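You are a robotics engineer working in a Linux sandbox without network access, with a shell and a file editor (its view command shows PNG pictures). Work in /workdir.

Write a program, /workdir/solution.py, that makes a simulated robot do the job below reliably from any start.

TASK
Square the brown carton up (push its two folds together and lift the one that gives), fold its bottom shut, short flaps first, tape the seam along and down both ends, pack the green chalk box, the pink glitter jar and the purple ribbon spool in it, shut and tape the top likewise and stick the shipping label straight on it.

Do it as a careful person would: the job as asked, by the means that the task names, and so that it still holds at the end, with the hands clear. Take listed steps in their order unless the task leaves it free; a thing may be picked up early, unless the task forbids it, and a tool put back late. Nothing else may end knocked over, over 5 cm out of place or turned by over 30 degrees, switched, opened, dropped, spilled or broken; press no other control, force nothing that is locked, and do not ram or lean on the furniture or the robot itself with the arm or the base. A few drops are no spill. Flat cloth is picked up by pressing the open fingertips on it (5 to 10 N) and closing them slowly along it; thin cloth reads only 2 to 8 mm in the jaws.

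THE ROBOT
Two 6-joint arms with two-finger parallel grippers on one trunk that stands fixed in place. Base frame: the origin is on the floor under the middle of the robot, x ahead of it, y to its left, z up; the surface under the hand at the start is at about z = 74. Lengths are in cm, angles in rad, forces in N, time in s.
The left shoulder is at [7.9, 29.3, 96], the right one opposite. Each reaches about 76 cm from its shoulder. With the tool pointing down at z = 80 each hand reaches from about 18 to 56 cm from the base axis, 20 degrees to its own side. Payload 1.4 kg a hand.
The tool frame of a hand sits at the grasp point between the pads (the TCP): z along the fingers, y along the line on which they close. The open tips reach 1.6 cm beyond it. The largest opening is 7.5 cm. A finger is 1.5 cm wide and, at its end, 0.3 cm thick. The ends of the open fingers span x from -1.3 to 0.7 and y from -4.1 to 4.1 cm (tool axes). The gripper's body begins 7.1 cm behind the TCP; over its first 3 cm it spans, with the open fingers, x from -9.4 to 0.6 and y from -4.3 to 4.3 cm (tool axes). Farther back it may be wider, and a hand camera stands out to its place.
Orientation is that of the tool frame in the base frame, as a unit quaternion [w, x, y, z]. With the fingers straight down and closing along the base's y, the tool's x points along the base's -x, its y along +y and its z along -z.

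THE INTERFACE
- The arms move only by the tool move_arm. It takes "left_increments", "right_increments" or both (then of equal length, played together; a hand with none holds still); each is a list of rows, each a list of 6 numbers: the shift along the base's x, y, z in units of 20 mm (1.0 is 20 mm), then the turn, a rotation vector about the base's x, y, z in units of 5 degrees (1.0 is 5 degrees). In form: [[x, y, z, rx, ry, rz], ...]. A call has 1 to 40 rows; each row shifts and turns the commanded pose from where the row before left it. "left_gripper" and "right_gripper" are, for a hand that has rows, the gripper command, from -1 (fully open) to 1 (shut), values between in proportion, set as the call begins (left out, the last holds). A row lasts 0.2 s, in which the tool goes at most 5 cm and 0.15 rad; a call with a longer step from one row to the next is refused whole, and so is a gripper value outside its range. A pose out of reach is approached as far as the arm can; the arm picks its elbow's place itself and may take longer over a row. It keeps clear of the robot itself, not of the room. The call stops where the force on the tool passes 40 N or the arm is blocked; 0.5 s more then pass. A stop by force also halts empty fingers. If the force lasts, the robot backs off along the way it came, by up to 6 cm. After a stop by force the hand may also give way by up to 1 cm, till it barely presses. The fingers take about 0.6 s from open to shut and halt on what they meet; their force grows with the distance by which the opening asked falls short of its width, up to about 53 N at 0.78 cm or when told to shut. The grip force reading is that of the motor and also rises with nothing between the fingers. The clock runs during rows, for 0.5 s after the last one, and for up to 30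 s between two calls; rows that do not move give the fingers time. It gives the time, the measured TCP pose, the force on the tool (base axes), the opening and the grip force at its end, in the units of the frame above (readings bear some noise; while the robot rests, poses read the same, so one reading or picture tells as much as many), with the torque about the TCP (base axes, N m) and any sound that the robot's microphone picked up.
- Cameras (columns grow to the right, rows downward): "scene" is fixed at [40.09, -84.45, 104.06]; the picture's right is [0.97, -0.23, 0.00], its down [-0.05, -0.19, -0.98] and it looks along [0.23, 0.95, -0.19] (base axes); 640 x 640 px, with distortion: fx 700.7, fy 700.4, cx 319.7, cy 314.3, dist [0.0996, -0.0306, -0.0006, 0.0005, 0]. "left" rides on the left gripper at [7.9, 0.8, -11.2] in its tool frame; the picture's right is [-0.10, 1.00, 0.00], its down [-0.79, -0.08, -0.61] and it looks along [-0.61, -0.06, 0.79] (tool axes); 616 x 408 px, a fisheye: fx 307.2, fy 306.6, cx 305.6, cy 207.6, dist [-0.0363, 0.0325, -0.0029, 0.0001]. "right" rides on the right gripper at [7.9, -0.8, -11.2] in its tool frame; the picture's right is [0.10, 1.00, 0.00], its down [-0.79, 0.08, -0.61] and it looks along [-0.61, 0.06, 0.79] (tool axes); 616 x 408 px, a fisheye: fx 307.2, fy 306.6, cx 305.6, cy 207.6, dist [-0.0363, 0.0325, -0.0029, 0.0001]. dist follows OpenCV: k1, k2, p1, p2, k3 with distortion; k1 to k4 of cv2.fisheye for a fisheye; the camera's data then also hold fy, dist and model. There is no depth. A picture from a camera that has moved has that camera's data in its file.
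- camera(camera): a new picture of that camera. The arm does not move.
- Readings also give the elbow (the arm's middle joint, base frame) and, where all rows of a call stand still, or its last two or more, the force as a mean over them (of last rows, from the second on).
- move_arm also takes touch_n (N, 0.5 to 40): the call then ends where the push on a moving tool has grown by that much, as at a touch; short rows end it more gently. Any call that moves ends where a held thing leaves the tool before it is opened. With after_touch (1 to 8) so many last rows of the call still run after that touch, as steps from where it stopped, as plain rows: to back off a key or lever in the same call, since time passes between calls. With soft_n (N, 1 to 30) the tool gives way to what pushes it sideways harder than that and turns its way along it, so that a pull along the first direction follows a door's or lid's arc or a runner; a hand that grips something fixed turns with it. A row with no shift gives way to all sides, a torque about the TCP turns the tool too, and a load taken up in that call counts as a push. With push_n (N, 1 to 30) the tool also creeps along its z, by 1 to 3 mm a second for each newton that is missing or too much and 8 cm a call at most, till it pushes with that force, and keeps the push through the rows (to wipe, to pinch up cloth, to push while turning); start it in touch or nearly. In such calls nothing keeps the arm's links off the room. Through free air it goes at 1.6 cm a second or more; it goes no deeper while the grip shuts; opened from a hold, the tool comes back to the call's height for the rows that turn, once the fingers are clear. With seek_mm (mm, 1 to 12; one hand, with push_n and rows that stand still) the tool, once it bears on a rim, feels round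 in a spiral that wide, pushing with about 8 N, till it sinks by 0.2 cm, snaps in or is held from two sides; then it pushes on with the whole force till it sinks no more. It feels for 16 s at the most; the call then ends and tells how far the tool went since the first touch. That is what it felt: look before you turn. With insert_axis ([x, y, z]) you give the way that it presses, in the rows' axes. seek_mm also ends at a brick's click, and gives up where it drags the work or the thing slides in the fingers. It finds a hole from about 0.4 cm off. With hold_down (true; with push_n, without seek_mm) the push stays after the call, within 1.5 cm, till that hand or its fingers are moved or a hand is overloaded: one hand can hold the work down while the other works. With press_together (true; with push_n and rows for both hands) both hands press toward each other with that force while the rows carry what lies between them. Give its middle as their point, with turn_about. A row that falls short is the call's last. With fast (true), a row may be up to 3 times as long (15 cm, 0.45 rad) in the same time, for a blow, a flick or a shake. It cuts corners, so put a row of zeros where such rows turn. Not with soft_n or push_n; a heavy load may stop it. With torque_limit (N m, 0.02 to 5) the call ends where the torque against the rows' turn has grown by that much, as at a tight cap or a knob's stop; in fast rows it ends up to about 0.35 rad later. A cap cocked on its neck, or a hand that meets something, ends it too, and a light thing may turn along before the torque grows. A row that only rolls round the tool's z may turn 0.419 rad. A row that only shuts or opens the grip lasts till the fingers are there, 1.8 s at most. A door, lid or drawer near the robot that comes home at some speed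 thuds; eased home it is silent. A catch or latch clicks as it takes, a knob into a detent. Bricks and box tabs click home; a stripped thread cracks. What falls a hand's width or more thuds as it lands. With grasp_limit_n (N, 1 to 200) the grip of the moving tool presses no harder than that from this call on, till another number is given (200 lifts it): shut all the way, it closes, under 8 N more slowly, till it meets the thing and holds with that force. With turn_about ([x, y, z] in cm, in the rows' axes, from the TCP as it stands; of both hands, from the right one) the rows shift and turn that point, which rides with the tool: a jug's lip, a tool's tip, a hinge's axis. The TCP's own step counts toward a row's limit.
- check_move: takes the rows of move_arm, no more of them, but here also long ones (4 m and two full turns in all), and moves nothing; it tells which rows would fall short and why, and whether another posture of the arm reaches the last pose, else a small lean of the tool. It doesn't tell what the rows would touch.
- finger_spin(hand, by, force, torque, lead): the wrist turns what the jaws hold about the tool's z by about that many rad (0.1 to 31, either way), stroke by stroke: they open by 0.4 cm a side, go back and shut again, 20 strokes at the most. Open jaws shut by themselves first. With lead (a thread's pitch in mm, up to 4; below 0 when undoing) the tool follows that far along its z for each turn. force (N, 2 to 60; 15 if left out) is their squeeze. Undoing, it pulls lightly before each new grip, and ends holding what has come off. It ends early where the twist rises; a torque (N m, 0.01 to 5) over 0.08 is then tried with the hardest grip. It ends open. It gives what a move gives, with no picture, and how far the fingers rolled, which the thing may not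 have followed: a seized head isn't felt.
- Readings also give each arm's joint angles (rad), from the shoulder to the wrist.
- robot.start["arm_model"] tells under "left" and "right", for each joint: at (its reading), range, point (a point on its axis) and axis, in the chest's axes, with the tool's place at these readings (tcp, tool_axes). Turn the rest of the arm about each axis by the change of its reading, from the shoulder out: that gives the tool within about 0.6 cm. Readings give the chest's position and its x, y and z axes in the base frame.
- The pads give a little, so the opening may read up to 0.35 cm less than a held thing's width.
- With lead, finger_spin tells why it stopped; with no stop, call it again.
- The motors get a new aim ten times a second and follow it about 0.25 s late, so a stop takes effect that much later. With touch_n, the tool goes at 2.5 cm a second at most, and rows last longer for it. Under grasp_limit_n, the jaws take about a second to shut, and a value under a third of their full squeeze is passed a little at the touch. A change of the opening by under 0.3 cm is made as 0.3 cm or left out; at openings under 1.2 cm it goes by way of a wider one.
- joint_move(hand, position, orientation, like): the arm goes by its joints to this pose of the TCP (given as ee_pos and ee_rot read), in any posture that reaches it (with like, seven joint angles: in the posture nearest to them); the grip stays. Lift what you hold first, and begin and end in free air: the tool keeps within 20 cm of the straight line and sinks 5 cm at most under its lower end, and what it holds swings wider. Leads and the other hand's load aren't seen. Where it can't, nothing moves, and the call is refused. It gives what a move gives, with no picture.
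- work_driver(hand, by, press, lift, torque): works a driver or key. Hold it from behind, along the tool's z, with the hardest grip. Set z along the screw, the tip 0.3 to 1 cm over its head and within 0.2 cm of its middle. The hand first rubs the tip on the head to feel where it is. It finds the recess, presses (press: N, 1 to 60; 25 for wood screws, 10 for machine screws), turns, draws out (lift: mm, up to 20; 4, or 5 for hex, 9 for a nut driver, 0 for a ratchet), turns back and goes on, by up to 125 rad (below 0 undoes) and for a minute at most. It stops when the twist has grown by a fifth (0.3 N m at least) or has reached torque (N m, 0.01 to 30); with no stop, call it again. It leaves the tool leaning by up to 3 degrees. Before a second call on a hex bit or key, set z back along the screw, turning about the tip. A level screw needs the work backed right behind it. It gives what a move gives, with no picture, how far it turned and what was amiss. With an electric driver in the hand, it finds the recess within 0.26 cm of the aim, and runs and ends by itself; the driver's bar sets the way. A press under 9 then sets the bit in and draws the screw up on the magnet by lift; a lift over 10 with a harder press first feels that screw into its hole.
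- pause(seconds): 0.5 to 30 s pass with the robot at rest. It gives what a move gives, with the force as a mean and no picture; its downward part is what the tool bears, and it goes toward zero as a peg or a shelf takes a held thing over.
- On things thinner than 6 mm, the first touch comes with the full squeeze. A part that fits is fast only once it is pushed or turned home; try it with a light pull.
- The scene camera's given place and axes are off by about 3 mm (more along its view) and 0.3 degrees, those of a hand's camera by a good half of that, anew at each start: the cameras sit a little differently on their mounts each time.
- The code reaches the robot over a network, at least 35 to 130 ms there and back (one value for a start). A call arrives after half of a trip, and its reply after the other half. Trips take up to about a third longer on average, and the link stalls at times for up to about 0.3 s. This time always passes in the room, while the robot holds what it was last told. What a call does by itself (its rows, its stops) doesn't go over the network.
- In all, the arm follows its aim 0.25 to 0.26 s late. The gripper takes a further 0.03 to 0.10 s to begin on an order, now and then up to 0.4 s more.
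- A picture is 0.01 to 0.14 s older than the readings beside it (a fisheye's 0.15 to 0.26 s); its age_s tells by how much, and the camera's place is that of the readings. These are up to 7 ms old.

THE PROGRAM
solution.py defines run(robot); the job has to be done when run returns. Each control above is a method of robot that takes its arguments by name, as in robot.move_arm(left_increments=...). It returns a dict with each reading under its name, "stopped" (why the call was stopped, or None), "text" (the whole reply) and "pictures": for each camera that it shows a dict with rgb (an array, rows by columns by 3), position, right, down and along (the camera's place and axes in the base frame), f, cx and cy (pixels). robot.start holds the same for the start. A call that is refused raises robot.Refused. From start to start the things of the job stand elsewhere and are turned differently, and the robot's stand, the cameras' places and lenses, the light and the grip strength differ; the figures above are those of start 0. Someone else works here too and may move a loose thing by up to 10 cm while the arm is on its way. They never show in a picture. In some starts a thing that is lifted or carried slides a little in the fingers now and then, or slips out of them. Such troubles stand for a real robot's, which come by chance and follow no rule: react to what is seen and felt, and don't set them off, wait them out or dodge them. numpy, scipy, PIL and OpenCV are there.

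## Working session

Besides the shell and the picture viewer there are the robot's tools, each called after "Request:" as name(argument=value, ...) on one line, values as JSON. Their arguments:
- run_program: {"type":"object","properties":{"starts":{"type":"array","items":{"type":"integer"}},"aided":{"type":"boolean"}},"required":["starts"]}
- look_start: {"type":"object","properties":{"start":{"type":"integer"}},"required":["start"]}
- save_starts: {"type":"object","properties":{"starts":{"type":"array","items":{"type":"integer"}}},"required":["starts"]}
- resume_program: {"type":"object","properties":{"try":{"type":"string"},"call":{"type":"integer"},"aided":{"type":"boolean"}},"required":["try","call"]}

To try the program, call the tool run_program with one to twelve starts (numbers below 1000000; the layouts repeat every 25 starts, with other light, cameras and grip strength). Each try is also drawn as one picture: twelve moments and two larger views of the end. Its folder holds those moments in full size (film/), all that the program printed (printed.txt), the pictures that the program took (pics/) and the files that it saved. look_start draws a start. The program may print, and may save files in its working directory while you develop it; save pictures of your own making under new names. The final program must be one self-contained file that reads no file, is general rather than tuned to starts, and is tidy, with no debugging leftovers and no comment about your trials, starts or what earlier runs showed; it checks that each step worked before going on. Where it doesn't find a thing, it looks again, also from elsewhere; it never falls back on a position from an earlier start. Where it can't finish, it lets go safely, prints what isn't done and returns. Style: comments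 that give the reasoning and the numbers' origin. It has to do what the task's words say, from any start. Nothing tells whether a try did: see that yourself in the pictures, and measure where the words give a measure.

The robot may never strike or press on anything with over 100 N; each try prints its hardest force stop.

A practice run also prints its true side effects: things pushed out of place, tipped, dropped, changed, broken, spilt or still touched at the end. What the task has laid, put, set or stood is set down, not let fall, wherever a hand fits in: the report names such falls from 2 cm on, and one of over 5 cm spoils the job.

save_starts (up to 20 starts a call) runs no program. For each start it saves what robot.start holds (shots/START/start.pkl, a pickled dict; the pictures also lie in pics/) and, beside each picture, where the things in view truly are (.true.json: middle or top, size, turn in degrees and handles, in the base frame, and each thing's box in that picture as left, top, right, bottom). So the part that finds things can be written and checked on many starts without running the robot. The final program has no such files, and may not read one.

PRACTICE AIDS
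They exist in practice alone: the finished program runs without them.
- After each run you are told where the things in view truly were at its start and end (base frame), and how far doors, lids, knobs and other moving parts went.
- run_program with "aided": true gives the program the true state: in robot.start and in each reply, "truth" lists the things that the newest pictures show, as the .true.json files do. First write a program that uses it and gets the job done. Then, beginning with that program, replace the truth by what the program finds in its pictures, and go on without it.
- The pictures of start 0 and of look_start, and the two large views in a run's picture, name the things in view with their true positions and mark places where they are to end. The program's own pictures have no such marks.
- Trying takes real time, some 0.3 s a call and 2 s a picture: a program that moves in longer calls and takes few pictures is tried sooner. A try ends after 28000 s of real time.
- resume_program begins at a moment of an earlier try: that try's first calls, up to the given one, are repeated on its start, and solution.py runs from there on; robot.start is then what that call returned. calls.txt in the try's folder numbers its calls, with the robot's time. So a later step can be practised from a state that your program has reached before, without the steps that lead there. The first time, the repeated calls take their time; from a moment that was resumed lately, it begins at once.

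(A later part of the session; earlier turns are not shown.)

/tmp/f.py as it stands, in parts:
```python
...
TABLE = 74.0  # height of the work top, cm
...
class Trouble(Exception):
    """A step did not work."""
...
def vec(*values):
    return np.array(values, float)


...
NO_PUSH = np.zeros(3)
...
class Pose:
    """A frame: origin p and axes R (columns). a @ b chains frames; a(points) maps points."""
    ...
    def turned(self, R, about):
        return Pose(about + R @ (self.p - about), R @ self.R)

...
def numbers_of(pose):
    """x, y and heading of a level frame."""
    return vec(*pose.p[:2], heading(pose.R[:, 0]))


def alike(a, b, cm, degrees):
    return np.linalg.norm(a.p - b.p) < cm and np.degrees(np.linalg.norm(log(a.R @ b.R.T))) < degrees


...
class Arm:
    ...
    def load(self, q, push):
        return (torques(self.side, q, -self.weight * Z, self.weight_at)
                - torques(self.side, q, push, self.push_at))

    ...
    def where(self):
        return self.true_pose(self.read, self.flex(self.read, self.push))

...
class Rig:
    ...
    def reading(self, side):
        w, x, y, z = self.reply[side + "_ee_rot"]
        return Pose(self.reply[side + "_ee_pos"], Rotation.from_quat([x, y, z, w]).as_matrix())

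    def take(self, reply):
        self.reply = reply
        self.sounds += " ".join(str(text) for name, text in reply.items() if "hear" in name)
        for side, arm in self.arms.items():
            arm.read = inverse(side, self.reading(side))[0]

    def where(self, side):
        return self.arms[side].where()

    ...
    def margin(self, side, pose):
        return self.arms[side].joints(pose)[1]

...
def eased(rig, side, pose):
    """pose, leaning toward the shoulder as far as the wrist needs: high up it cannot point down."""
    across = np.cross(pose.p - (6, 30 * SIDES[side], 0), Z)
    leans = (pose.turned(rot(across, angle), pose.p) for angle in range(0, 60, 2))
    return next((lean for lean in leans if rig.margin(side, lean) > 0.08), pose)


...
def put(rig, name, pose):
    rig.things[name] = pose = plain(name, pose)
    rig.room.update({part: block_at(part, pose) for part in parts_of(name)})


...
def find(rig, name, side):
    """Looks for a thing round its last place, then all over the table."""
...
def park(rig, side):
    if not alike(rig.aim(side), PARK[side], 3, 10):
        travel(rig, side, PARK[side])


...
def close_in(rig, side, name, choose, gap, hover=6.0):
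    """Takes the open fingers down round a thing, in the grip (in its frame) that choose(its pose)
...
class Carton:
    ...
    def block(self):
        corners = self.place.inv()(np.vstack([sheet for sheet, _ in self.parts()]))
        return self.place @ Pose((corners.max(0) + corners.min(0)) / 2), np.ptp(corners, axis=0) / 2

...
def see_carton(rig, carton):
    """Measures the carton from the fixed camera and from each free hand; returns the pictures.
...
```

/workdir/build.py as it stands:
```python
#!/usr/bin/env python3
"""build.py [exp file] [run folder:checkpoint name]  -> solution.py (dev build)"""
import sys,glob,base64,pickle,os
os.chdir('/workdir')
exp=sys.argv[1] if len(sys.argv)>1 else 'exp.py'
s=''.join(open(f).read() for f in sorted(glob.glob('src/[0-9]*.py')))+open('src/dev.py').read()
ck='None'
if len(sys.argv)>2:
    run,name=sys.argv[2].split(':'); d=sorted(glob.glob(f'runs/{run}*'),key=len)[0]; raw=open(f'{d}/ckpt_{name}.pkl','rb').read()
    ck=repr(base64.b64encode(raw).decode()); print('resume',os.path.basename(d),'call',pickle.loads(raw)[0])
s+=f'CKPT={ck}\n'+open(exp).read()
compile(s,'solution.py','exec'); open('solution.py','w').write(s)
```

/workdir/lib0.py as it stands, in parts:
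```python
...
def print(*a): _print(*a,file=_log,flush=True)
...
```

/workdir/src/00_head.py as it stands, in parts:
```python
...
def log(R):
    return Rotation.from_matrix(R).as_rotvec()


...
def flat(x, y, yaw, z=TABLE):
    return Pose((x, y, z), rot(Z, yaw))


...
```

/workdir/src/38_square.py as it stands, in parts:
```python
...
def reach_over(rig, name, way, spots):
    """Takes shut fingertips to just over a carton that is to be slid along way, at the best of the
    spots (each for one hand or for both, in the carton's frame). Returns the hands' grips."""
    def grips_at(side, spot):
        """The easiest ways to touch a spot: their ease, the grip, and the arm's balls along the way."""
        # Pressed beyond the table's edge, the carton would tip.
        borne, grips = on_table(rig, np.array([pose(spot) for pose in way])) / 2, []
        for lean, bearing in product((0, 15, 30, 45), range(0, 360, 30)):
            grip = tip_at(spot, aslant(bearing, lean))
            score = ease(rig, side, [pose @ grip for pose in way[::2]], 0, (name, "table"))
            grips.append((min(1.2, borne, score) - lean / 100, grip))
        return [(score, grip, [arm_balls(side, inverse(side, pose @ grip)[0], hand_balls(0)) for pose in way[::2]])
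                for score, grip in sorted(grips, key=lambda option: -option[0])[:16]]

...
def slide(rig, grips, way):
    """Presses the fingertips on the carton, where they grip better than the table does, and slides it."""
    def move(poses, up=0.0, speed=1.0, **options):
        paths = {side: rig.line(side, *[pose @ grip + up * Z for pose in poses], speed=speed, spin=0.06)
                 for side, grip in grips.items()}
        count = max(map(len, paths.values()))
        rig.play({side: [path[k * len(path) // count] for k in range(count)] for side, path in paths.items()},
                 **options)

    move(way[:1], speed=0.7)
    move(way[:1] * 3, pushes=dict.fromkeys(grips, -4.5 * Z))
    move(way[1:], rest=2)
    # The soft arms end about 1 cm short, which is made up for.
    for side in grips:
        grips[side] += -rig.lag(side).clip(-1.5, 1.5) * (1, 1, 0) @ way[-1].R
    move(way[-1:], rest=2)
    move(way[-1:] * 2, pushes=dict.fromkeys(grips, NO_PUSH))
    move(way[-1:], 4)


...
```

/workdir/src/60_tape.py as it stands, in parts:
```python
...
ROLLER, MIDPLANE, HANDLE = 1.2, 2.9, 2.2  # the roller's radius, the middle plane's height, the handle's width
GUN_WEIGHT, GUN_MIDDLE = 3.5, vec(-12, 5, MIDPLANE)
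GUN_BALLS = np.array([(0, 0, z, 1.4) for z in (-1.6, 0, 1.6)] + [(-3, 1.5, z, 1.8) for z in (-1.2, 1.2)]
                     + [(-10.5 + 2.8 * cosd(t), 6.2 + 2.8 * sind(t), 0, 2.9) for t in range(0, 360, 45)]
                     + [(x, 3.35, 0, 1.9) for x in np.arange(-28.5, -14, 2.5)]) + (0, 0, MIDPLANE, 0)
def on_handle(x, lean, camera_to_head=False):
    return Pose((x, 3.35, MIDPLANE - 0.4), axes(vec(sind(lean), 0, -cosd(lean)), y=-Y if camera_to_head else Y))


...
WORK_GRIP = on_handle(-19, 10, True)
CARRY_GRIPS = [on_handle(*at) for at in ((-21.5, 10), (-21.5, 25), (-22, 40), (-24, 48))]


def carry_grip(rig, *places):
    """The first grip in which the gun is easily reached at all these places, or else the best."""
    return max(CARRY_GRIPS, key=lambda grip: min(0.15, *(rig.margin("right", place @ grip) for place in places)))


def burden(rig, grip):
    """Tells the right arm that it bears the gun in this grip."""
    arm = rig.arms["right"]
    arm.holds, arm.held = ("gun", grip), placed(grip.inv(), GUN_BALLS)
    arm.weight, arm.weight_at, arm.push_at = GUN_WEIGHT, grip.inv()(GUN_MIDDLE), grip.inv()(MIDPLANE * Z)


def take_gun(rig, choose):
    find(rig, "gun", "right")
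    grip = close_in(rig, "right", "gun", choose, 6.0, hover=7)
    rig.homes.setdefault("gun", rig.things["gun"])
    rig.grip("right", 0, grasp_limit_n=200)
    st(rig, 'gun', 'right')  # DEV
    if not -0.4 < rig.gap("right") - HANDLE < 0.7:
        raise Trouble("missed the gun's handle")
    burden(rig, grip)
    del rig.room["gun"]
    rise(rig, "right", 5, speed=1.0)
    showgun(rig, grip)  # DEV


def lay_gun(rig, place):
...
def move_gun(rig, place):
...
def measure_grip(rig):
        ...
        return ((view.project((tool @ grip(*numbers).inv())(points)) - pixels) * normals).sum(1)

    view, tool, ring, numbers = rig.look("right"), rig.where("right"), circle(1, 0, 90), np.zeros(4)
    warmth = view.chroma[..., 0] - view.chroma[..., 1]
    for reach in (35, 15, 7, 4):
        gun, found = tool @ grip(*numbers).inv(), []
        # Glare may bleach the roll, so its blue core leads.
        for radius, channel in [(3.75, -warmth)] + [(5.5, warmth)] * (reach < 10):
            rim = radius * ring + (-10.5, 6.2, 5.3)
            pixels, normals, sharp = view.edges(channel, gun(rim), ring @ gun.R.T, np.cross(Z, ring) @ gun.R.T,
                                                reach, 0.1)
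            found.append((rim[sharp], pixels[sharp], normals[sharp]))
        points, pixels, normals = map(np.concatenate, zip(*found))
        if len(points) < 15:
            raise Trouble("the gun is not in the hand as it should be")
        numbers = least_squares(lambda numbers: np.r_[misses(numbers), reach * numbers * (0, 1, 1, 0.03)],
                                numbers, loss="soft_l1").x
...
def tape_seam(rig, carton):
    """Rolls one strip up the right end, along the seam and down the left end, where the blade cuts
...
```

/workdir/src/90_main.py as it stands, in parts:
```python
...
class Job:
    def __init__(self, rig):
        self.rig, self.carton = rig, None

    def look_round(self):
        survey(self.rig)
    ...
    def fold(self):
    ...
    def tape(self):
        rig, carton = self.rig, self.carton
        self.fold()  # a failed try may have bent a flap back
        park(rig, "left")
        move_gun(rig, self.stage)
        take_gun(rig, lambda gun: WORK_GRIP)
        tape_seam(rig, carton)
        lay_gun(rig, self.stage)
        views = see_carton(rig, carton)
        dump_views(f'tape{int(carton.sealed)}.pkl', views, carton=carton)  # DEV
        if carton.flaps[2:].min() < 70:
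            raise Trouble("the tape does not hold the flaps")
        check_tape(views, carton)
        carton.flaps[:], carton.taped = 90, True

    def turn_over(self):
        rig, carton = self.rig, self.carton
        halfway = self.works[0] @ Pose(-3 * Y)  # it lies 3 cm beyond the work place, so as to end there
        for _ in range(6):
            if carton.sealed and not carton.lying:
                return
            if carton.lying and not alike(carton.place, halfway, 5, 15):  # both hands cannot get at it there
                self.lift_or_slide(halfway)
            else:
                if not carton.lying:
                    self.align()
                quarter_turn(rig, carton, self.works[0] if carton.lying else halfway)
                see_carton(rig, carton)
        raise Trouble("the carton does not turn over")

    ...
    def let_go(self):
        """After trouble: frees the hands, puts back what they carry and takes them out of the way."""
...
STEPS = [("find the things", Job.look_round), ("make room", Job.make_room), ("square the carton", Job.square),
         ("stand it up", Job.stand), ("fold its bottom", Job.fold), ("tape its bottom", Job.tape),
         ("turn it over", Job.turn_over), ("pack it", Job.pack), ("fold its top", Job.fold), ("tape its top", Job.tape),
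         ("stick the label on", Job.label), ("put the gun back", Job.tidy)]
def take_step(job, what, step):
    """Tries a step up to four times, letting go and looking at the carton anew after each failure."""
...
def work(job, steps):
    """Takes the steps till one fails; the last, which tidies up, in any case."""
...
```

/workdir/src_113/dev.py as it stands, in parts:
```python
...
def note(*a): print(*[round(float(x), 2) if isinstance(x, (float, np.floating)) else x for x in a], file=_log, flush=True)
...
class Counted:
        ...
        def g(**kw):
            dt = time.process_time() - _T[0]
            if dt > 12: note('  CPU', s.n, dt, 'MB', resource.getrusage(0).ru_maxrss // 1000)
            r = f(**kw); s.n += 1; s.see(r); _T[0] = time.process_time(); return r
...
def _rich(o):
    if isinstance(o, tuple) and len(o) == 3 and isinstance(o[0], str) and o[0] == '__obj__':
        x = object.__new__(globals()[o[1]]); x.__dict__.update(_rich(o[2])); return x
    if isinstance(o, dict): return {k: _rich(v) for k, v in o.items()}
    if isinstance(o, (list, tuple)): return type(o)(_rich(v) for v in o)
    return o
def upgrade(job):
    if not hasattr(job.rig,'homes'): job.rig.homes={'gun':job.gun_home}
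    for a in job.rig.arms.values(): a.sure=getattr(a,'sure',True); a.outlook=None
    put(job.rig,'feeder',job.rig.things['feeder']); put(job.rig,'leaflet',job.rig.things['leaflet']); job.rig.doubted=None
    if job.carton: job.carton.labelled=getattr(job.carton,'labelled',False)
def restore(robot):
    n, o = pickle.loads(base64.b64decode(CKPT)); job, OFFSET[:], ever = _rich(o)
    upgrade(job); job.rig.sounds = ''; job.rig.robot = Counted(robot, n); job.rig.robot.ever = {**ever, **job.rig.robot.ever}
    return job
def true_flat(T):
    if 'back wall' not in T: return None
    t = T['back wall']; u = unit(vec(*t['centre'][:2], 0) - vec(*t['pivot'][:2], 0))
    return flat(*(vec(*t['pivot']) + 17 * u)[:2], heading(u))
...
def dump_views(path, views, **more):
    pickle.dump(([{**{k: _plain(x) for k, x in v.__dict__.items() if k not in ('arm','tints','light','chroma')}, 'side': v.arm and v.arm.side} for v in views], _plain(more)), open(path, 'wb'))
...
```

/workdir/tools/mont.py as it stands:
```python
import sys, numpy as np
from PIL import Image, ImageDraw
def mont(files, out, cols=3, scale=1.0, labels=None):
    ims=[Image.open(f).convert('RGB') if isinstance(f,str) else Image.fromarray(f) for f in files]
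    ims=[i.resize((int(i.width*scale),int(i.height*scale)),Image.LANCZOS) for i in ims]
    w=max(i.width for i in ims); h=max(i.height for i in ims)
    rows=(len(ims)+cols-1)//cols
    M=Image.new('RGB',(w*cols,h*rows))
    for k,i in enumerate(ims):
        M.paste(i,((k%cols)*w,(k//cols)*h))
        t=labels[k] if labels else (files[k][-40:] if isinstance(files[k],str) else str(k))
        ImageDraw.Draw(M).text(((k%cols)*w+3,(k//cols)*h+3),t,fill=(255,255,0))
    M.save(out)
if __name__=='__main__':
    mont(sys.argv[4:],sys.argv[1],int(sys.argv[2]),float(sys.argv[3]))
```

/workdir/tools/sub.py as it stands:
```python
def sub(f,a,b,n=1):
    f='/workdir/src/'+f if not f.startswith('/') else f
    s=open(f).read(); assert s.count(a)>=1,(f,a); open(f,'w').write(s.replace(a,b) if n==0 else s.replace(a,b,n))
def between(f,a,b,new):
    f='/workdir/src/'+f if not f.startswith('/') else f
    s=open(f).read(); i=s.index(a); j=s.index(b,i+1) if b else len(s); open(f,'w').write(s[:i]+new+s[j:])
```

```bash
cd /workdir; cat > /tmp/e.py <<'EOF'
exec(open('/workdir/tools/sub.py').read())
sub('60_tape.py','''GUN_WEIGHT, GUN_MIDDLE = 3.5, vec(-12, 5, MIDPLANE)
''','''GUN_WEIGHT, GUN_MIDDLE = 3.5, vec(-12, 5, MIDPLANE)
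ROLL = vec(-10.5, 6.2, 5.3)  # the middle of the roll's upper face
''')
sub('60_tape.py','rim = radius * ring + (-10.5, 6.2, 5.3)','rim = radius * ring + ROLL')
sub('60_tape.py','''(-22, 40), (-24, 48))]
''','''(-22, 40), (-24, 48))]
TURNED_GRIPS = [on_handle(-21.5, 10, True), on_handle(-23, -10, True)]  # for one that has fallen head toward the robot
''')
sub('60_tape.py','''    return max(CARRY_GRIPS, key=lambda grip: min(0.15, *(rig.margin("right", place @ grip) for place in places)))
''','''    return max(CARRY_GRIPS + TURNED_GRIPS,
               key=lambda grip: min(0.15, *(rig.margin("right", place @ grip) for place in places)))
''')
sub('60_tape.py','''def take_gun(rig, choose):
    find(rig, "gun", "right")
''','''def draw_gun_in(rig, gun):
    """Slides the gun, by a fingertip on its roll, to where its handle is within reach however it is turned."""
    way = [gun + t * (vec(40, -45, TABLE + ROLL[2]) - gun(ROLL)) for t in np.linspace(0, 1, 5)]
    grips = reach_over(rig, "gun", way, [{"right": ROLL}])
    put(rig, "gun", way[-1])
    slide(rig, grips, way)
    find(rig, "gun", "right")


def take_gun(rig, choose):
    gun = find(rig, "gun", "right")
    if rig.margin("right", gun @ carry_grip(rig, gun)) < 0.02:  # it has fallen, or been moved, out of reach
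        draw_gun_in(rig, gun)
''')
sub('38_square.py','''just over a carton that is to be slid along way, at the best of the
    spots (each for one hand or for both, in the carton's frame).''','''just over a thing that is to be slid along way, at the best of the
    spots (each for one hand or for both, in the thing's frame).''')
sub('38_square.py',"# Pressed beyond the table's edge, the carton would tip.","# Pressed beyond the table's edge, it would tip.")
sub('38_square.py','Presses the fingertips on the carton, where','Presses the fingertips on a thing, where')
sub('90_main.py','''        self.rig, self.carton = rig, None
''','''        self.rig, self.carton = rig, None
        self.new_strip = False  # whether a strip has been laid and not yet been looked at
''')
between('90_main.py','        self.fold()  # a failed try','        dump_views(f','''        if not self.new_strip:  # else the gun has only slipped out on its way back
            self.fold()  # a failed try may have bent a flap back
            park(rig, "left")
            move_gun(rig, self.stage)
            take_gun(rig, lambda gun: WORK_GRIP)
            tape_seam(rig, carton)
            self.new_strip = True
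            lay_gun(rig, self.stage)
        views = see_carton(rig, carton)
        self.new_strip = False
''')
sub('90_main.py','''so as to end there
''','''so as to end there
        move_gun(rig, self.stage)  # if it has fallen, it may be in the way
''')
sub('dev.py','''    if job.carton: job.carton.labelled''','''    job.new_strip=getattr(job,'new_strip',False)
    if job.carton: job.carton.labelled''')
sub('dev.py','''def true_flat(T):''','''def at_stop(robot,n):
    job=restore(robot); rig=job.rig; rig.robot.n=n; rig.take(robot.start)
    for side,arm in rig.arms.items():
        arm.told, arm.trim, arm.way = rig.reading(side), np.zeros(6), np.zeros(6)
        arm.push=NO_PUSH; arm.aim, arm.sure = arm.where(), False
    return job
def true_flat(T):''')
EOF
python3 /tmp/e.py; cat > exp.py <<'EOF'
def experiment(robot):
    job=at_stop(robot,350); rig=job.rig
    burden(rig,WORK_GRIP); del rig.room['gun']; rig.homes.setdefault('gun',rig.things['gun']); job.carton.flaps[:]=90; job.new_strip=True; rig.room['carton']=job.carton.block()
    job.let_go(); work(job,[STEPS[5],STEPS[6],STEPS[11]])
EOF
./build.py exp.py 134_start181:5
cat > /tmp/c.py <<'EOF'
exec(open('/workdir/tools/dev.py').read())
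S={}
for f in sorted(glob.glob('/workdir/runs/1[0-3]*/ckpt_1.pkl')):
    j=_rich(pickle.load(open(f,'rb'))[1])[0]; rig=j.rig; g=rig.things['gun']
    S.setdefault(int(f.split('start')[1].split('/')[0])%25,[]).append(round(max(rig.margin('right',g@x) for x in CARRY_GRIPS),2))
print({k:float(min(v)) for k,v in sorted(S.items())})
EOF
python3 /tmp/c.py
```

```text
resume 134_start181 call 255
{0: 1.0, 1: 1.0, 2: 0.84, 3: 0.88, 4: 1.0, 5: 0.89, 6: 0.96, 7: 1.0, 8: 0.99, 9: 1.0, 10: 0.99, 11: -0.16, 12: 1.0, 13: 1.0, 14: 0.88, 15: 1.0, 16: 0.95, 17: 1.0, 18: 0.86, 19: 1.0, 20: 1.0, 21: 1.0, 22: 0.71, 23: 0.87, 24: 0.21}
```

Request:
resume_program(try="134_start181", call=350, aided=true)

```text
start 181: the program ran to its end; ended at 1059 s after 191 calls; force stops 0; side effects: none; picture: runs/135_start181/film.png
truly, at the start (base frame, cm): brown carton middle [46.2, -15.0, 74.2], turned -60.0 degrees; green chalk box middle [31.3, 0.6, 75.2], turned -85.0 degrees; brown carton inside top [42.4, -17.3, 81.3], turned -60.0 degrees; pink glitter jar middle [44.8, 2.6, 75.8], turned -121.0 degrees; purple ribbon spool middle [38.6, 14.2, 75.4], turned -69.0 degrees; shipping label middle [48.5, 21.2, 81.5], turned -107.0 degrees; brown carton left bottom flap middle [37.6, -16.6, 74.8], turned to 0.0 degrees (shut 90.0, open 0.0); brown carton front bottom flap middle [38.8, -19.4, 74.2], turned to 0.0 degrees (shut 90.0, open 0.0); brown carton left wall middle [44.7, -12.4, 74.8], turned to 2.0 degrees (shut 90.0, open 0.0); label feeder middle [51.7, 20.2, 77.7], turned -107.0 degrees; brown carton back bottom flap middle [45.9, -31.4, 75.1], turned to 0.0 degrees (shut 90.0, open 0.0); brown carton left top flap middle [51.8, -8.2, 74.8],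 turned to 0.0 degrees (shut 90.0, open 0.0); brown carton right bottom flap middle [47.8, -33.8, 74.4], turned to -0.0 degrees (shut 90.0, open 0.0); brown carton front top flap middle [53.7, -10.6, 74.2], turned to 0.0 degrees (shut 90.0, open 0.0); brown carton back wall middle [53.3, -27.1, 75.1], turned to 178.0 degrees (shut 90.0, open 0.0); brown carton right wall middle [54.9, -29.7, 74.4], turned to 2.0 degrees (shut 90.0, open 0.0)
truly, at the end (base frame, cm): brown carton middle [50.7, -7.7, 79.2], turned -42.0 degrees; green chalk box middle [31.5, 20.1, 75.2], turned -140.0 degrees; pink glitter jar middle [41.6, 30.3, 75.8], turned 100.0 degrees; purple ribbon spool middle [31.8, 30.8, 75.4], turned -48.0 degrees; shipping label middle [48.5, 21.2, 81.5], turned -107.0 degrees; blue tape gun middle [49.2, -50.6, 76.9], turned 23.0 degrees; brown carton back top flap middle [41.3, -18.6, 87.9], turned to 0.0 degrees (shut 90.0, open 0.0); brown carton back wall middle [41.3, -18.6, 79.2], turned to 91.1 degrees (shut 90.0, open 0.0); brown carton right top flap middle [53.6, -19.9, 87.5], turned to -0.0 degrees (shut 90.0, open 0.0)
truly, parts that move: brown carton left bottom flap turns from 90 (shut) to 0 (open) degrees: 0 at the start, 0 to 147.2 on the way, 89.9 at the end; brown carton front bottom flap turns from 90 (shut) to 0 (open) degrees: 0 at the start, -3.2 to 90.3 on the way, 90.2 at the end; brown carton left wall turns from 90 (shut) to 0 (open) degrees: 2 at the start, 2 to 134.8 on the way, 88.9 at the end; brown carton back bottom flap turns from 90 (shut) to 0 (open) degrees: 0 at the start, -12.7 to 90.3 on the way, 90.1 at the end; brown carton left top flap turns from 90 (shut) to 0 (open) degrees: 0 at the start, 0 to 0 on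 the way, 0 at the end; brown carton right bottom flap turns from 90 (shut) to 0 (open) degrees: -0 at the start, -0 to 143.5 on the way, 89.9 at the end; brown carton front top flap turns from 90 (shut) to 0 (open) degrees: 0 at the start, 0 to 1.5 on the way, 1.3 at the end; brown carton back wall turns from 90 (shut) to 0 (open) degrees: 178 at the start, 45.2 to 178 on the way, 91.1 at the end
Could not turn it over: row 1 (row 1: joint 4, 6 at its end (1 is at the shoulder); short by 0.6 cm and 0.105 rad)
Could not turn it over: row 1 (row 1: joint 6 at its end (1 is at the shoulder); short by 0.6 cm and 0.105 rad)
Could not turn it over: row 1 (row 1: joint 6 at its end (1 is at the shoulder); short by 0.7 cm and 0.14 rad)
The carton is packed, taped and labelled.
```

```bash
cd /workdir; cut -c1-260 runs/135_start181/log.txt | head -90; sed -n 1,62p src/10_arm.py
```

```text
  #358 SEE 45.6 -12.5 135.5 S sh -1 (90 90 90 90) q 0.94 | err -0.1 0.2 0.0 2 wall 88.9 B 90,90,90,90 T 0,0,2,-
  tape 1.0
  tape 1.0
  tape None
CKPT 6 358 709.9
===== 6 turn it over
  sees gun [ 72.1 -42.  107.3] 0.69 2
  reach over ['right'] -0.17 ['-10.5 6.2 5.3']
  sees gun [ 65.5 -39.  111.3] 0.66 2
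  !! margin 375 right -0.32 [-0.4  1.4  0.2  1.6  1.4 -2.4]
  catch up 376 right False [ 1.6 -1.7  0.8] [ -3.3  -4.3 -18.3]
  !! margin 376 right -0.32 [-0.4  1.4  0.2  1.6  1.4 -2.4]
  STOP 377 row 1 (row 1: joint 4, 6 at its end (1 is at the shoulder); short by 0.6 cm and 0.105 rad)
TROUBLE row 1 (row 1: joint 4, 6 at its end (1 is at the shoulder); short by 0.6 cm and 0.105 rad) ['move_gun:take_gun(rig, lambda gun: carry_grip(rig', 'take_gun:grip = close_in(rig, "right", "gun", cho', 'close_in:travel(rig, side, tool(hover), gap=gap, ', '
  !! margin 377 right 0.01 [-0.4  1.3  0.3  1.5  1.4 -2. ]
  catch up 382 right False [-0.   0.1 -0.6] [ 0.6 -0.7  0.2]
  #388 SEE 45.6 -12.5 135.8 S sh -1 (90 90 90 90) q 0.94 | err -0.0 0.2 0.0 2 wall 88.9 B 90,90,90,90 T 0,0,2,-
  sees gun [ 65.  -39.2 111. ] 0.71 2
  reach over ['right'] 0.51 ['-10.5 6.2 5.3']
  sees gun [ 65.9 -38.9 111.1] 0.62 2
  !! margin 405 right -0.31 [-0.4  1.4  0.2  1.6  1.4 -2.4]
  catch up 406 right False [ 1.5 -1.7  0.4] [ -2.8  -4.1 -18.2]
  !! margin 406 right -0.31 [-0.4  1.4  0.2  1.6  1.4 -2.4]
  STOP 407 row 1 (row 1: joint 6 at its end (1 is at the shoulder); short by 0.6 cm and 0.105 rad)
TROUBLE row 1 (row 1: joint 6 at its end (1 is at the shoulder); short by 0.6 cm and 0.105 rad) ['move_gun:take_gun(rig, lambda gun: carry_grip(rig', 'take_gun:grip = close_in(rig, "right", "gun", cho', 'close_in:travel(rig, side, tool(hover), gap=gap, ', 'tra
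  !! margin 407 right 0.0 [-0.4  1.3  0.3  1.5  1.4 -2.1]
  catch up 412 right False [-0.1  0.2 -0.6] [0.6 0.3 0.7]
  #418 SEE 45.6 -12.5 135.8 S sh -1 (90 90 90 90) q 0.94 | err -0.0 0.2 0.0 2 wall 88.9 B 90,90,90,90 T 0,0,2,-
  sees gun [ 66.5 -39.  107.6] 0.7 2
  reach over ['right'] 0.51 ['-10.5 6.2 5.3']
  sees gun [ 57.3 -35.5 118.9] 0.65 2
  !! margin 435 right -0.42 [-0.4  1.4  0.2  1.7  1.4 -2.5]
  ERR 436 right [-0.007, 0.08, -0.154, 0.079] travel
  catch up 436 right False [ 1.6 -1.9 -0.1] [ -3.8  -4.3 -24.3]
  !! margin 436 right -0.42 [-0.4  1.4  0.2  1.7  1.4 -2.5]
  STOP 437 row 1 (row 1: joint 6 at its end (1 is at the shoulder); short by 0.7 cm and 0.14 rad)
TROUBLE row 1 (row 1: joint 6 at its end (1 is at the shoulder); short by 0.7 cm and 0.14 rad) ['move_gun:take_gun(rig, lambda gun: carry_grip(rig', 'take_gun:grip = close_in(rig, "right", "gun", cho', 'close_in:travel(rig, side, tool(hover), gap=gap, ', 'trav
  !! margin 437 right 0.0 [-0.4  1.3  0.3  1.5  1.4 -2. ]
  catch up 442 right False [-0.3  0.1 -0.7] [ 0.5 -0.8  0.1]
  #448 SEE 45.6 -12.5 135.9 S sh -1 (90 90 90 90) q 0.94 | err -0.0 0.2 0.0 1 wall 88.9 B 90,90,90,90 T 0,0,2,-
  sees gun [ 56.8 -35.6 118.9] 0.71 2
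  reach over ['right'] 0.81 ['-10.5 6.2 5.3']
  sees gun [ 41.1 -32.7 118.3] 0.74 2
  hover 467 gun [ 0.1 -0.  -0.2] 0.8
      err 0.3 0.4 yaw -0.9
  hover 473 gun [-0.1 -0.2 -0.6] 0.83
      err 0.2 0.5 yaw -1.5
#474 gun r tip 49.2 -54.8 74.9 lag 0.1 0.1 0.0 (0 0 0) F (1 0 3) g 2.17
    gun centre off -0.4 0.4 0.0 yaw 118.0 tilt 1
    gun centre off -0.4 0.2 0.2 yaw 36.0 tilt 1
      err 0.7 0.3 yaw 0.0
      err 0.7 0.3 yaw 0.0
  sees gun [ 64.1 -51.1  35. ] 0.76 2
  confirm [-0.   0.2  0.7] 0.96 0.95
  #491 z 85.6 box 0.3 -4.4 0.5 yaw 1 tilt 180 l in box 11.2 -8.0 2.8 lag 0.1 -0.1 -0.1 r in box -10.4 -4.7 0.6 lag -0.2 0.2 -0.1
  #492 z 85.6 box 0.2 -4.4 0.6 yaw 1 tilt 180 l in box 11.2 -7.9 2.9 lag 0.1 -0.2 -0.3 r in box -10.4 -4.8 0.7 lag -0.2 0.3 -0.1
  #493 z 91.8 box -0.6 -0.5 -5.6 yaw -1 tilt 91 l in box 11.3 -4.4 4.2 lag -0.0 -0.3 -0.4 r in box -10.4 -4.7 0.3 lag -0.4 0.1 0.1
  #494 z 85.5 box 0.0 -0.6 -4.2 yaw -3 tilt 90 l in box 10.8 -2.4 4.9 lag -0.1 -0.3 0.4 r in box -10.3 -4.7 0.2 lag -0.2 0.1 0.5
  #495 z 85.5 box 0.0 -0.6 -4.2 yaw -3 tilt 90 l in box 11.1 -1.9 4.9 lag 0.1 -0.2 -0.1 r in box -10.4 -4.5 0.2 lag -0.3 0.2 0.4
  #501 SEE 48.7 -10.6 133.2 L sh -1 (0 0 0 0) q 0.95 | err 0.1 0.1 0.0 1 wall 88.9 B 90,90,90,90 T 0,0,1,0
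  confirm [-0.1  0.1  0.9] 0.98 0.98
  #505 z 81.3 box 0.3 -3.3 0.0 yaw 0 tilt 90 l in box 9.8 -0.1 3.2 lag 0.0 -0.0 0.1 r in box -10.5 0.1 3.6 lag -0.2 0.3 -0.0
  #506 z 81.3 box 0.3 -3.3 0.1 yaw 1 tilt 90 l in box 9.7 -0.1 3.1 lag -0.0 0.0 0.1 r in box -10.6 0.1 3.7 lag -0.2 0.2 0.0
  #507 z 86.6 box 0.0 2.1 -4.1 yaw 0 tilt -24 l in box 9.7 0.2 5.3 lag 0.1 0.1 0.1 r in box -10.5 -0.5 3.7 lag -0.2 0.1 -0.1
  #508 z 82.4 box 0.1 0.8 -3.1 yaw 1 tilt -0 l in box 9.7 -0.8 3.8 lag -0.2 0.2 0.7 r in box -10.4 -0.5 3.7 lag -0.2 0.1 0.5
  #509 z 82.4 box 0.2 0.8 -3.1 yaw 1 tilt -0 l in box 9.9 -1.0 3.3 lag 0.1 0.1 0.1 r in box -10.6 -0.3 3.4 lag -0.3 0.3 0.3
  #515 SEE 46.0 -13.4 137.3 S sh -2 (0 0 0 0) q 0.95 | err 0.1 0.2 -0.0 1 wall 88.9 B 90,90,90,90 T 0,0,1,0
CKPT 7 515 1015.1
===== 7 pack it
  sees gun [ 63.9 -50.8  36.5] 0.73 2
  hover 522 gun [-0.   0.4  0.1] 0.76
      err -0.1 0.3 yaw 0.6
  hover 528 gun [0.9 0.5 0.9] 0.74
      err -0.9 0.5 yaw 1.5
#529 gun r tip 44.8 -60.4 75.0 lag 0.0 -0.0 0.0 (0 0 0) F (4 -3 4) g 2.17
    gun centre off -0.2 -0.2 0.1 yaw 36.0 tilt 1
    gun centre off -0.3 -0.3 -0.0 yaw 24.0 tilt 1
      err -0.5 0.1 yaw 0.9
      err -0.5 0.0 yaw 0.9
  sees gun [ 64.  -50.1  22.1] 0.72 2
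CKPT 12 541 1059.3
===== 12 END


# ---------------------------------------------------------------- the arms
# Link lengths and joint ranges are those of robot.start["arm_model"], reduced to
# the six joints that move: turret, shoulder, elbow, wrist pitch, wrist swing, roll.

UPPER, FORE, FORE_BEND = 26.4, np.hypot(24.5, 6.0), np.arctan2(6.0, 24.5)
WRIST, HAND, HAND_SIDE = 7.4, 16.63, 4.4
LOW = vec(-2.583, -1.536, 0.035, -1.536, 0.035, -2.059)
HIGH = vec(3.019, 2.059, 3.054, 1.536, 3.107, 2.059)
AHEAD = np.array([[0, 0, 1.0], [0, 1, 0], [-1, 0, 0]])  # the tool with a straight wrist
# The servos act as springs (N m/rad: force reading against lag) with dry friction
# (N m: lag at rest times stiffness). Both are fed forward.
STIFFNESS = vec(80, 80, 80, 10, 10, 10)
FRICTION = vec(0.33, 1.05, 0.8, 0.105, 0.095, 0.07)
# Beyond the encoders the links bend (rad per N m) and have a little play (rad).
BENDING = np.radians([0.1, 0.11, 0.06, 0.45, 0.45, 0.45])
PLAY = np.radians([0.16, 0.04, 0.04, 0.03, 0.07, 0.0])
CAMERA = vec(7.9, 0, -11.2)  # about where a hand's camera sits in the tool frame


def inverse(side, pose):
    """Joint angles for a tool pose, and how far (rad) they are from any limit (< 0: no reach)."""
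    g, R = SIDES[side], pose.R
    w = pose.p - HAND * R[:, 2] - HAND_SIDE * R[:, 0] - (6, 30 * g, 96)
    turret = np.arctan2(w[1], w[0])
    c, s = np.cos(turret), np.sin(turret)
    M = np.array([[c, s, 0], [-s, c, 0], [0, 0, 1]]) @ R @ AHEAD.T
    swing, roll = np.arcsin(np.clip(M[1, 0], -1, 1)), np.arctan2(-M[1, 2], M[1, 1])
    pitch = (np.arctan2(-M[2, 0], M[0, 0]) + np.pi / 2) % (2 * np.pi) - np.pi / 2
    r, h = np.hypot(w[0], w[1]) - 2 - WRIST * np.cos(pitch), w[2] + WRIST * np.sin(pitch)
    span = np.hypot(r, h)
    bend = np.arccos(np.clip((span ** 2 - UPPER ** 2 - FORE ** 2) / (2 * UPPER * FORE), -1, 1))
    shoulder = np.arctan2(r, h) - np.arctan2(FORE * np.sin(bend), UPPER + FORE * np.cos(bend))
    elbow = bend + FORE_BEND
    q = vec(-g * turret, shoulder, elbow, pitch + np.pi / 2 - shoulder - elbow,
            np.pi / 2 + g * swing, -g * roll)
    return q, min((q - LOW).min(), (HIGH - q).min(), (UPPER + FORE - span) / 10)


def chain(side, q):
    """The tool pose, and a point on each joint's axis and its direction."""
    g = SIDES[side]
    out, across = vec(np.cos(q[0]), -g * np.sin(q[0]), 0), vec(g * np.sin(q[0]), np.cos(q[0]), 0)
    base = vec(6, 30 * g, 96)
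    shoulder = base + 2 * out
    elbow = shoulder + UPPER * (np.sin(q[1]) * out + np.cos(q[1]) * Z)
    lean = q[1] + q[2] - FORE_BEND
    wrist = elbow + FORE * (np.sin(lean) * out + np.cos(lean) * Z)
    lean = q[1] + q[2] + q[3]
    ahead = np.sin(lean) * out + np.cos(lean) * Z
    up = np.cross(ahead, across)
    hub = wrist + WRIST * ahead
    z = np.sin(q[4]) * ahead - g * np.cos(q[4]) * across
    y0 = np.cross(up, z)
    x, y = -np.cos(q[5]) * up - g * np.sin(q[5]) * y0, np.cos(q[5]) * y0 - g * np.sin(q[5]) * up
    pose = Pose(hub + HAND * z + HAND_SIDE * x, np.column_stack([x, y, z]))
    return (pose, np.array([base, shoulder, elbow, wrist, hub, hub]),
            np.array([-g * Z, across, across, across, g * up, -g * z]))


def forward(side, q):
```

```bash
cd /workdir; cat > /tmp/c.py <<'EOF'
exec(open('/workdir/tools/dev.py').read())
for f in sorted(glob.glob('/workdir/runs/1[0-3]*/ckpt_1.pkl')):
    k=int(f.split('start')[1].split('/')[0])%25
    if k in (11,24,22):
        j=_rich(pickle.load(open(f,'rb'))[1])[0]; rig=j.rig; g=rig.things['gun']
        last=sorted(glob.glob(os.path.dirname(f)+'/ckpt_*.pkl'),key=os.path.getmtime)[-1]; r2=_rich(pickle.load(open(last,'rb'))[1])[0].rig
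        h=getattr(r2,'homes',{}).get('gun')
        print(f.split('/')[3],numbers_of(g),np.round([rig.margin('right',g@x) for x in CARRY_GRIPS],2).tolist(), h and (numbers_of(h),np.round([rig.margin('right',h@x) for x in CARRY_GRIPS],2).tolist()))
EOF
python3 /tmp/c.py
```

```text
104_start136 [ 75.4 -56.2  31.5] [-0.7, -0.46, -0.25, -0.14] (array([ 75.3, -55.6,  33.8]), [-0.73, -0.52, -0.34, -0.26])
104_start149 [ 79.7 -69.3   5. ] [-1.08, -0.61, -0.13, 0.21] (array([ 79.2, -68.7,   6.9]), [-1.05, -0.59, -0.13, 0.19])
109_start161 [ 75.6 -55.9  31.7] [-0.71, -0.47, -0.26, -0.15] (array([ 75.4, -55.5,  33.5]), [-0.72, -0.5, -0.32, -0.23])
109_start174 [ 79.2 -69.5   4.9] [-1.07, -0.6, -0.12, 0.22] (array([ 78.6, -69.2,   6.1]), [-1.02, -0.56, -0.1, 0.8])
110_start172 [ 64.3 -63.7  21.7] [-0.01, 0.22, 0.73, 0.66] (array([ 64.5, -63.1,  23.4]), [-0.03, 0.18, 0.7, 0.63])
115_start211 [ 75.2 -56.5  31.3] [-0.68, -0.45, -0.24, -0.14] (array([ 75. , -56.6,  32.2]), [-0.71, -0.49, -0.3, -0.21])
127_start161 [ 75.7 -55.9  31.8] [-0.71, -0.47, -0.27, -0.16] (array([ 75.9, -55.1,  34.3]), [-0.76, -0.55, -0.37, -0.28])
127_start211 [ 74.9 -56.8  30.8] [-0.69, -0.45, -0.25, -0.14] (array([ 75.2, -56.1,  33.2]), [-0.75, -0.53, -0.35, -0.27])
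131_start222 [ 64.4 -63.6  21.5] [-0.02, 0.21, 0.73, 0.66] None
134_start222 [ 64.4 -63.3  22.3] [-0.02, 0.2, 0.71, 0.64] (array([ 64.8, -63.2,  23. ]), [-0.06, 0.15, 0.7, 0.63])
```

```bash
cd /workdir; cat > /tmp/c.py <<'EOF'
exec(open('/workdir/tools/dev.py').read())
for f in sorted(glob.glob('/workdir/runs/1[0-3]*/ckpt_1.pkl')):
    k=int(f.split('start')[1].split('/')[0])%25
    if k in (11,):
        last=sorted(glob.glob(os.path.dirname(f)+'/ckpt_*.pkl'),key=os.path.getmtime)[-1]; rig=_rich(pickle.load(open(last,'rb'))[1])[0].rig
        h=getattr(rig,'homes',{}).get('gun')
        p=h@carry_grip(rig,h); e=eased(rig,'right',p); print(np.degrees(np.linalg.norm(log(e.R@p.R.T))),rig.margin('right',e))
for g in ((72.1,-42,107.3),(65.5,-39,111),(57,-35.5,119),(48,-33,118)):
    h=flat(*g); p=h@carry_grip(rig,h); e=eased(rig,'right',p); print(g,np.degrees(np.linalg.norm(log(e.R@p.R.T))),rig.margin('right',e),rig.margin('right',p))
EOF
python3 /tmp/c.py; grep -n -A5 "^def alike" src/00_head.py; grep -n "slide(rig" src/*.py
```

```text
10.0 0.10887265774576775
9.999999999999996 0.13637192142481425
7.999999999999998 0.08287726881943698
9.999999999999998 0.08183563646864442
10.0 0.09284979217997388
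(72.1, -42, 107.3) 0.0 -2.4011991699681516 -2.4011991699681516
(65.5, -39, 111) 0.0 -1.7916454012778034 -1.7916454012778034
(57, -35.5, 119) 0.0 -1.104577057579209 -1.104577057579209
(48, -33, 118) 8.0 0.10868129458001193 -0.2326961437158012
143:def alike(a, b, cm, degrees):
144-    return np.linalg.norm(a.p - b.p) < cm and np.degrees(np.linalg.norm(log(a.R @ b.R.T))) < degrees
src/38_square.py:66:def slide(rig, grips, way):
src/38_square.py:104:    slide(rig, grips, way)
src/38_square.py:116:    slide(rig, grips, way)
src/60_tape.py:44:    slide(rig, grips, way)
```

```bash
cd /workdir; cat > /tmp/e.py <<'EOF'
exec(open('/workdir/tools/sub.py').read())
between('60_tape.py','def draw_gun_in(rig, gun):','    grip = close_in(rig, "right", "gun"','''def fetch_gun(rig):
    """Finds the gun. If it has fallen, or been moved, out of reach, a fingertip on its roll
    slides it to where its handle can be taken however it is turned."""
    for _ in range(4):
        gun = find(rig, "gun", "right")
        grip = gun @ carry_grip(rig, gun)
        leaning = eased(rig, "right", grip)
        if rig.margin("right", leaning) > 0.08 and alike(leaning, grip, 1, 19):
            return
        way = [gun + t * (vec(40, -45, TABLE + ROLL[2]) - gun(ROLL)) for t in np.linspace(0, 1, 5)]
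        grips = reach_over(rig, "gun", way, [{"right": ROLL}])
        put(rig, "gun", way[2])  # it may stay behind
        slide(rig, grips, way, press=9)
    raise Trouble("the gun is out of reach")


def take_gun(rig, choose):
    fetch_gun(rig)
''')
sub('38_square.py','def slide(rig, grips, way):','def slide(rig, grips, way, press=4.5):')
sub('38_square.py','dict.fromkeys(grips, -4.5 * Z)','dict.fromkeys(grips, -press * Z)')
EOF
python3 /tmp/e.py; ./build.py exp.py 134_start181:5
```

```text
resume 134_start181 call 255
```

Request:
resume_program(try="134_start181", call=350, aided=true)

```text
start 181: the program ran to its end; ended at 887 s after 113 calls; force stops 0; side effects: none; picture: runs/136_start181/film.png
truly, at the start (base frame, cm): brown carton middle [46.2, -15.0, 74.2], turned -60.0 degrees; green chalk box middle [31.3, 0.6, 75.2], turned -85.0 degrees; brown carton inside top [42.4, -17.3, 81.3], turned -60.0 degrees; pink glitter jar middle [44.8, 2.6, 75.8], turned -121.0 degrees; purple ribbon spool middle [38.6, 14.2, 75.4], turned -69.0 degrees; shipping label middle [48.5, 21.2, 81.5], turned -107.0 degrees; brown carton left bottom flap middle [37.6, -16.6, 74.8], turned to 0.0 degrees (shut 90.0, open 0.0); brown carton front bottom flap middle [38.8, -19.4, 74.2], turned to 0.0 degrees (shut 90.0, open 0.0); brown carton left wall middle [44.7, -12.4, 74.8], turned to 2.0 degrees (shut 90.0, open 0.0); label feeder middle [51.7, 20.2, 77.7], turned -107.0 degrees; brown carton back bottom flap middle [45.9, -31.4, 75.1], turned to 0.0 degrees (shut 90.0, open 0.0); brown carton left top flap middle [51.8, -8.2, 74.8], turned to 0.0 degrees (shut 90.0, open 0.0); brown carton right bottom flap middle [47.8, -33.8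, 74.4], turned to -0.0 degrees (shut 90.0, open 0.0); brown carton front top flap middle [53.7, -10.6, 74.2], turned to 0.0 degrees (shut 90.0, open 0.0); brown carton back wall middle [53.3, -27.1, 75.1], turned to 178.0 degrees (shut 90.0, open 0.0); brown carton right wall middle [54.9, -29.7, 74.4], turned to 2.0 degrees (shut 90.0, open 0.0)
truly, at the end (base frame, cm): brown carton middle [50.9, -7.6, 79.2], turned -42.0 degrees; green chalk box middle [31.5, 20.1, 75.2], turned -140.0 degrees; pink glitter jar middle [41.6, 30.3, 75.8], turned 100.0 degrees; purple ribbon spool middle [31.8, 30.8, 75.4], turned -48.0 degrees; shipping label middle [48.5, 21.2, 81.5], turned -107.0 degrees; blue tape gun middle [49.1, -50.9, 76.9], turned 23.0 degrees; brown carton back top flap middle [41.6, -18.5, 87.9], turned to 0.0 degrees (shut 90.0, open 0.0); brown carton back wall middle [41.6, -18.5, 79.2], turned to 91.1 degrees (shut 90.0, open 0.0); brown carton right top flap middle [53.9, -19.8, 87.5], turned to -0.0 degrees (shut 90.0, open 0.0)
truly, parts that move: brown carton left bottom flap turns from 90 (shut) to 0 (open) degrees: 0 at the start, 0 to 90 on the way, 89.9 at the end; brown carton front bottom flap turns from 90 (shut) to 0 (open) degrees: 0 at the start, 0 to 90.3 on the way, 90.2 at the end; brown carton left wall turns from 90 (shut) to 0 (open) degrees: 2 at the start, 2 to 88.9 on the way, 88.9 at the end; brown carton back bottom flap turns from 90 (shut) to 0 (open) degrees: 0 at the start, 0 to 90.3 on the way, 90.1 at the end; brown carton left top flap turns from 90 (shut) to 0 (open) degrees: 0 at the start, 0 to 0 on the way, 0 at the end; brown carton right bottom flap turns from 90 (shut) to 0 (open) degrees: -0 at the start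, -0 to 90 on the way, 89.9 at the end; brown carton front top flap turns from 90 (shut) to 0 (open) degrees: 0 at the start, 0 to 1.5 on the way, 1.2 at the end; brown carton back wall turns from 90 (shut) to 0 (open) degrees: 178 at the start, 91.1 to 178 on the way, 91.1 at the end
The carton is packed, taped and labelled.
```

```bash
cd /workdir; grep -v "in box" runs/136_start181/log.txt | cut -c1-200 | head -40
```

```text
  !! margin 351 right -0.0 [-1.   1.4  0.2  1.4  1.4  2. ]
  ERR 352 right [-0.003, 0.089, -0.202, 0.091] travel
  catch up 352 right False [0.5 0.4 1. ] [ 0.6 -2.8 -0.2]
  !! margin 352 right -0.0 [-1.   1.4  0.2  1.4  1.4  2. ]
    gun centre off -0.6 -0.0 0.3 yaw 11.0 tilt 3
  !! margin 356 right -0.03 [-1.   1.5  0.2  1.3  1.4  2. ]
  !! margin 357 right -0.03 [-1.   1.5  0.2  1.3  1.4  2. ]
      err 0.7 2.0 yaw -3.0
  !! margin 359 right -0.13 [-1.   1.4  0.2  1.5  1.4  2. ]
      err 0.6 2.0 yaw -3.0
  catch up 361 left False [-0.1 -0.1  0.9] [ 0.6 -0.4 -1. ]
  !! margin 362 right 0.0 [-0.9  1.3  0.3  1.5  1.4  1.9]
  catch up 363 right False [ 0.4 -0.3  0.3] [0.9 1.2 0.1]
  #369 SEE 45.6 -12.5 135.3 S sh -1 (90 90 90 90) q 0.94 | err -0.1 0.2 0.0 2 wall 88.9 B 90,90,90,90 T 0,0,2,-
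  tape 1.0
  tape 1.0
  tape None
CKPT 6 369 728.3
===== 6 turn it over
  sees gun [ 63.6 -70.3  12.5] 0.73 2
  hover 375 gun [-0.  -0.2 -0.8] 0.68
      err -0.2 -0.0 yaw -1.3
  hover 381 gun [ 0.7 -0.2 -0.4] 0.7
      err -0.8 -0.1 yaw -1.7
#382 gun r tip 42.3 -71.7 75.3 lag -0.1 -0.2 -0.0 (0 0 0) F (0 2 2) g 2.2
    gun centre off -0.0 -0.2 0.1 yaw 12.0 tilt 1
    gun centre off -0.0 -0.0 -0.0 yaw 37.0 tilt 1
      err -0.2 0.3 yaw 0.0
      err -0.2 0.3 yaw 0.0
  sees gun [ 64.9 -51.7  32.9] 0.71 2
  confirm [-0.   0.2  1.5] 0.96 0.95
  #409 SEE 48.8 -10.5 133.6 L sh -2 (0 0 0 0) q 0.95 | err 0.1 0.1 0.0 1 wall 88.9 B 90,90,90,90 T 0,0,1,0
  confirm [-0.1  0.1  0.3] 0.98 0.98
  #423 SEE 46.2 -13.3 137.4 S sh -2 (0 0 0 0) q 0.95 | err 0.1 0.2 -0.0 1 wall 88.9 B 90,90,90,90 T 0,0,1,0
CKPT 7 423 827.7
===== 7 pack it
  sees gun [ 64.7 -51.6  33.9] 0.73 2
  hover 430 gun [0.3 0.9 2.5] 0.77
      err -0.3 0.3 yaw 0.3
  hover 435 gun [0. 0. 0.] 0.0
```

```bash
cd /workdir; cat > exp.py <<'EOF'
def experiment(robot):
    job=restore(robot); rig=job.rig
    for yaw,to in ((106,(69,-54)),(170,(60,-50))):
        take_gun(rig,lambda gun: TURNED_GRIPS[0]); lay_gun(rig,flat(42,-47,yaw)@Pose(-ROLL*(1,1,0))); gun=find(rig,'gun','right')
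        way=[gun + t * (vec(*to, TABLE + ROLL[2]) - gun(ROLL)) for t in np.linspace(0, 1, 5)]
        grips = reach_over(rig, "gun", way, [{"right": ROLL}]); put(rig,'gun',way[-1]); slide(rig, grips, way, press=9); note('PUSHED OUT')
        take_step(job,'put the gun back',lambda job: move_gun(rig,job.stage))
EOF
./build.py exp.py 136_start181:7
```

```text
resume 136_start181 call 423
```

Request:
resume_program(try="136_start181", call=423, aided=true)

```text
start 181: the program ran to its end; ended at 901 s after 46 calls; force stops 0; side effects: none; picture: runs/137_start181/film.png
truly, at the start (base frame, cm): brown carton middle [46.2, -15.0, 74.2], turned -60.0 degrees; green chalk box middle [31.3, 0.6, 75.2], turned -85.0 degrees; brown carton inside top [42.4, -17.3, 81.3], turned -60.0 degrees; pink glitter jar middle [44.8, 2.6, 75.8], turned -121.0 degrees; purple ribbon spool middle [38.6, 14.2, 75.4], turned -69.0 degrees; shipping label middle [48.5, 21.2, 81.5], turned -107.0 degrees; brown carton left bottom flap middle [37.6, -16.6, 74.8], turned to 0.0 degrees (shut 90.0, open 0.0); brown carton front bottom flap middle [38.8, -19.4, 74.2], turned to 0.0 degrees (shut 90.0, open 0.0); brown carton left wall middle [44.7, -12.4, 74.8], turned to 2.0 degrees (shut 90.0, open 0.0); label feeder middle [51.7, 20.2, 77.7], turned -107.0 degrees; brown carton back bottom flap middle [45.9, -31.4, 75.1], turned to 0.0 degrees (shut 90.0, open 0.0); brown carton left top flap middle [51.8, -8.2, 74.8], turned to 0.0 degrees (shut 90.0, open 0.0); brown carton right bottom flap middle [47.8, -33.8, 74.4], turned to -0.0 degrees (shut 90.0, open 0.0); brown carton front top flap middle [53.7, -10.6, 74.2], turned to 0.0 degrees (shut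 90.0, open 0.0); brown carton back wall middle [53.3, -27.1, 75.1], turned to 178.0 degrees (shut 90.0, open 0.0); brown carton right wall middle [54.9, -29.7, 74.4], turned to 2.0 degrees (shut 90.0, open 0.0)
truly, at the end (base frame, cm): brown carton middle [50.9, -7.6, 79.2], turned -42.0 degrees; blue tape gun middle [45.0, -50.4, 76.9], turned 105.0 degrees; brown carton right wall middle [53.8, -19.8, 79.2], turned to 88.9 degrees (shut 90.0, open 0.0); brown carton right bottom flap middle [51.1, -17.5, 74.6], turned to 89.9 degrees (shut 90.0, open 0.0); brown carton right top flap middle [53.9, -19.8, 87.5], turned to -0.0 degrees (shut 90.0, open 0.0); brown carton back wall middle [41.6, -18.5, 79.2], turned to 91.1 degrees (shut 90.0, open 0.0); brown carton back bottom flap middle [43.9, -15.9, 74.2], turned to 90.1 degrees (shut 90.0, open 0.0); brown carton back top flap middle [41.6, -18.5, 87.9], turned to 0.0 degrees (shut 90.0, open 0.0); brown carton front bottom flap middle [48.5, -10.3, 74.2], turned to 90.2 degrees (shut 90.0, open 0.0); brown carton left bottom flap middle [41.3, -8.6, 74.6], turned to 89.9 degrees (shut 90.0, open 0.0); brown carton front top flap middle [50.9, -7.7, 87.9], turned to 1.2 degrees (shut 90.0, open 0.0); brown carton left wall middle [38.6, -6.3, 79.2], turned to 88.9 degrees (shut 90.0, open 0.0)
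truly, parts that move: brown carton left bottom flap turns from 90 (shut) to 0 (open) degrees: 0 at the start, 0 to 90 on the way, 89.9 at the end; brown carton front bottom flap turns from 90 (shut) to 0 (open) degrees: 0 at the start, 0 to 90.3 on the way, 90.2 at the end; brown carton left wall turns from 90 (shut) to 0 (open) degrees: 2 at the start, 2 to 88.9 on the way, 88.9 at the end; brown carton back bottom flap turns from 90 (shut) to 0 (open) degrees: 0 at the start, 0 to 90.3 on the way, 90.1 at the end; brown carton left top flap turns from 90 (shut) to 0 (open) degrees: 0 at the start, 0 to 0 on the way, 0 at the end; brown carton right bottom flap turns from 90 (shut) to 0 (open) degrees: -0 at the start, -0 to 90 on the way, 89.9 at the end; brown carton front top flap turns from 90 (shut) to 0 (open) degrees: 0 at the start, 0 to 1.5 on the way, 1.2 at the end; brown carton back wall turns from 90 (shut) to 0 (open) degrees: 178 at the start, 91.1 to 178 on the way, 91.1 at the end
```

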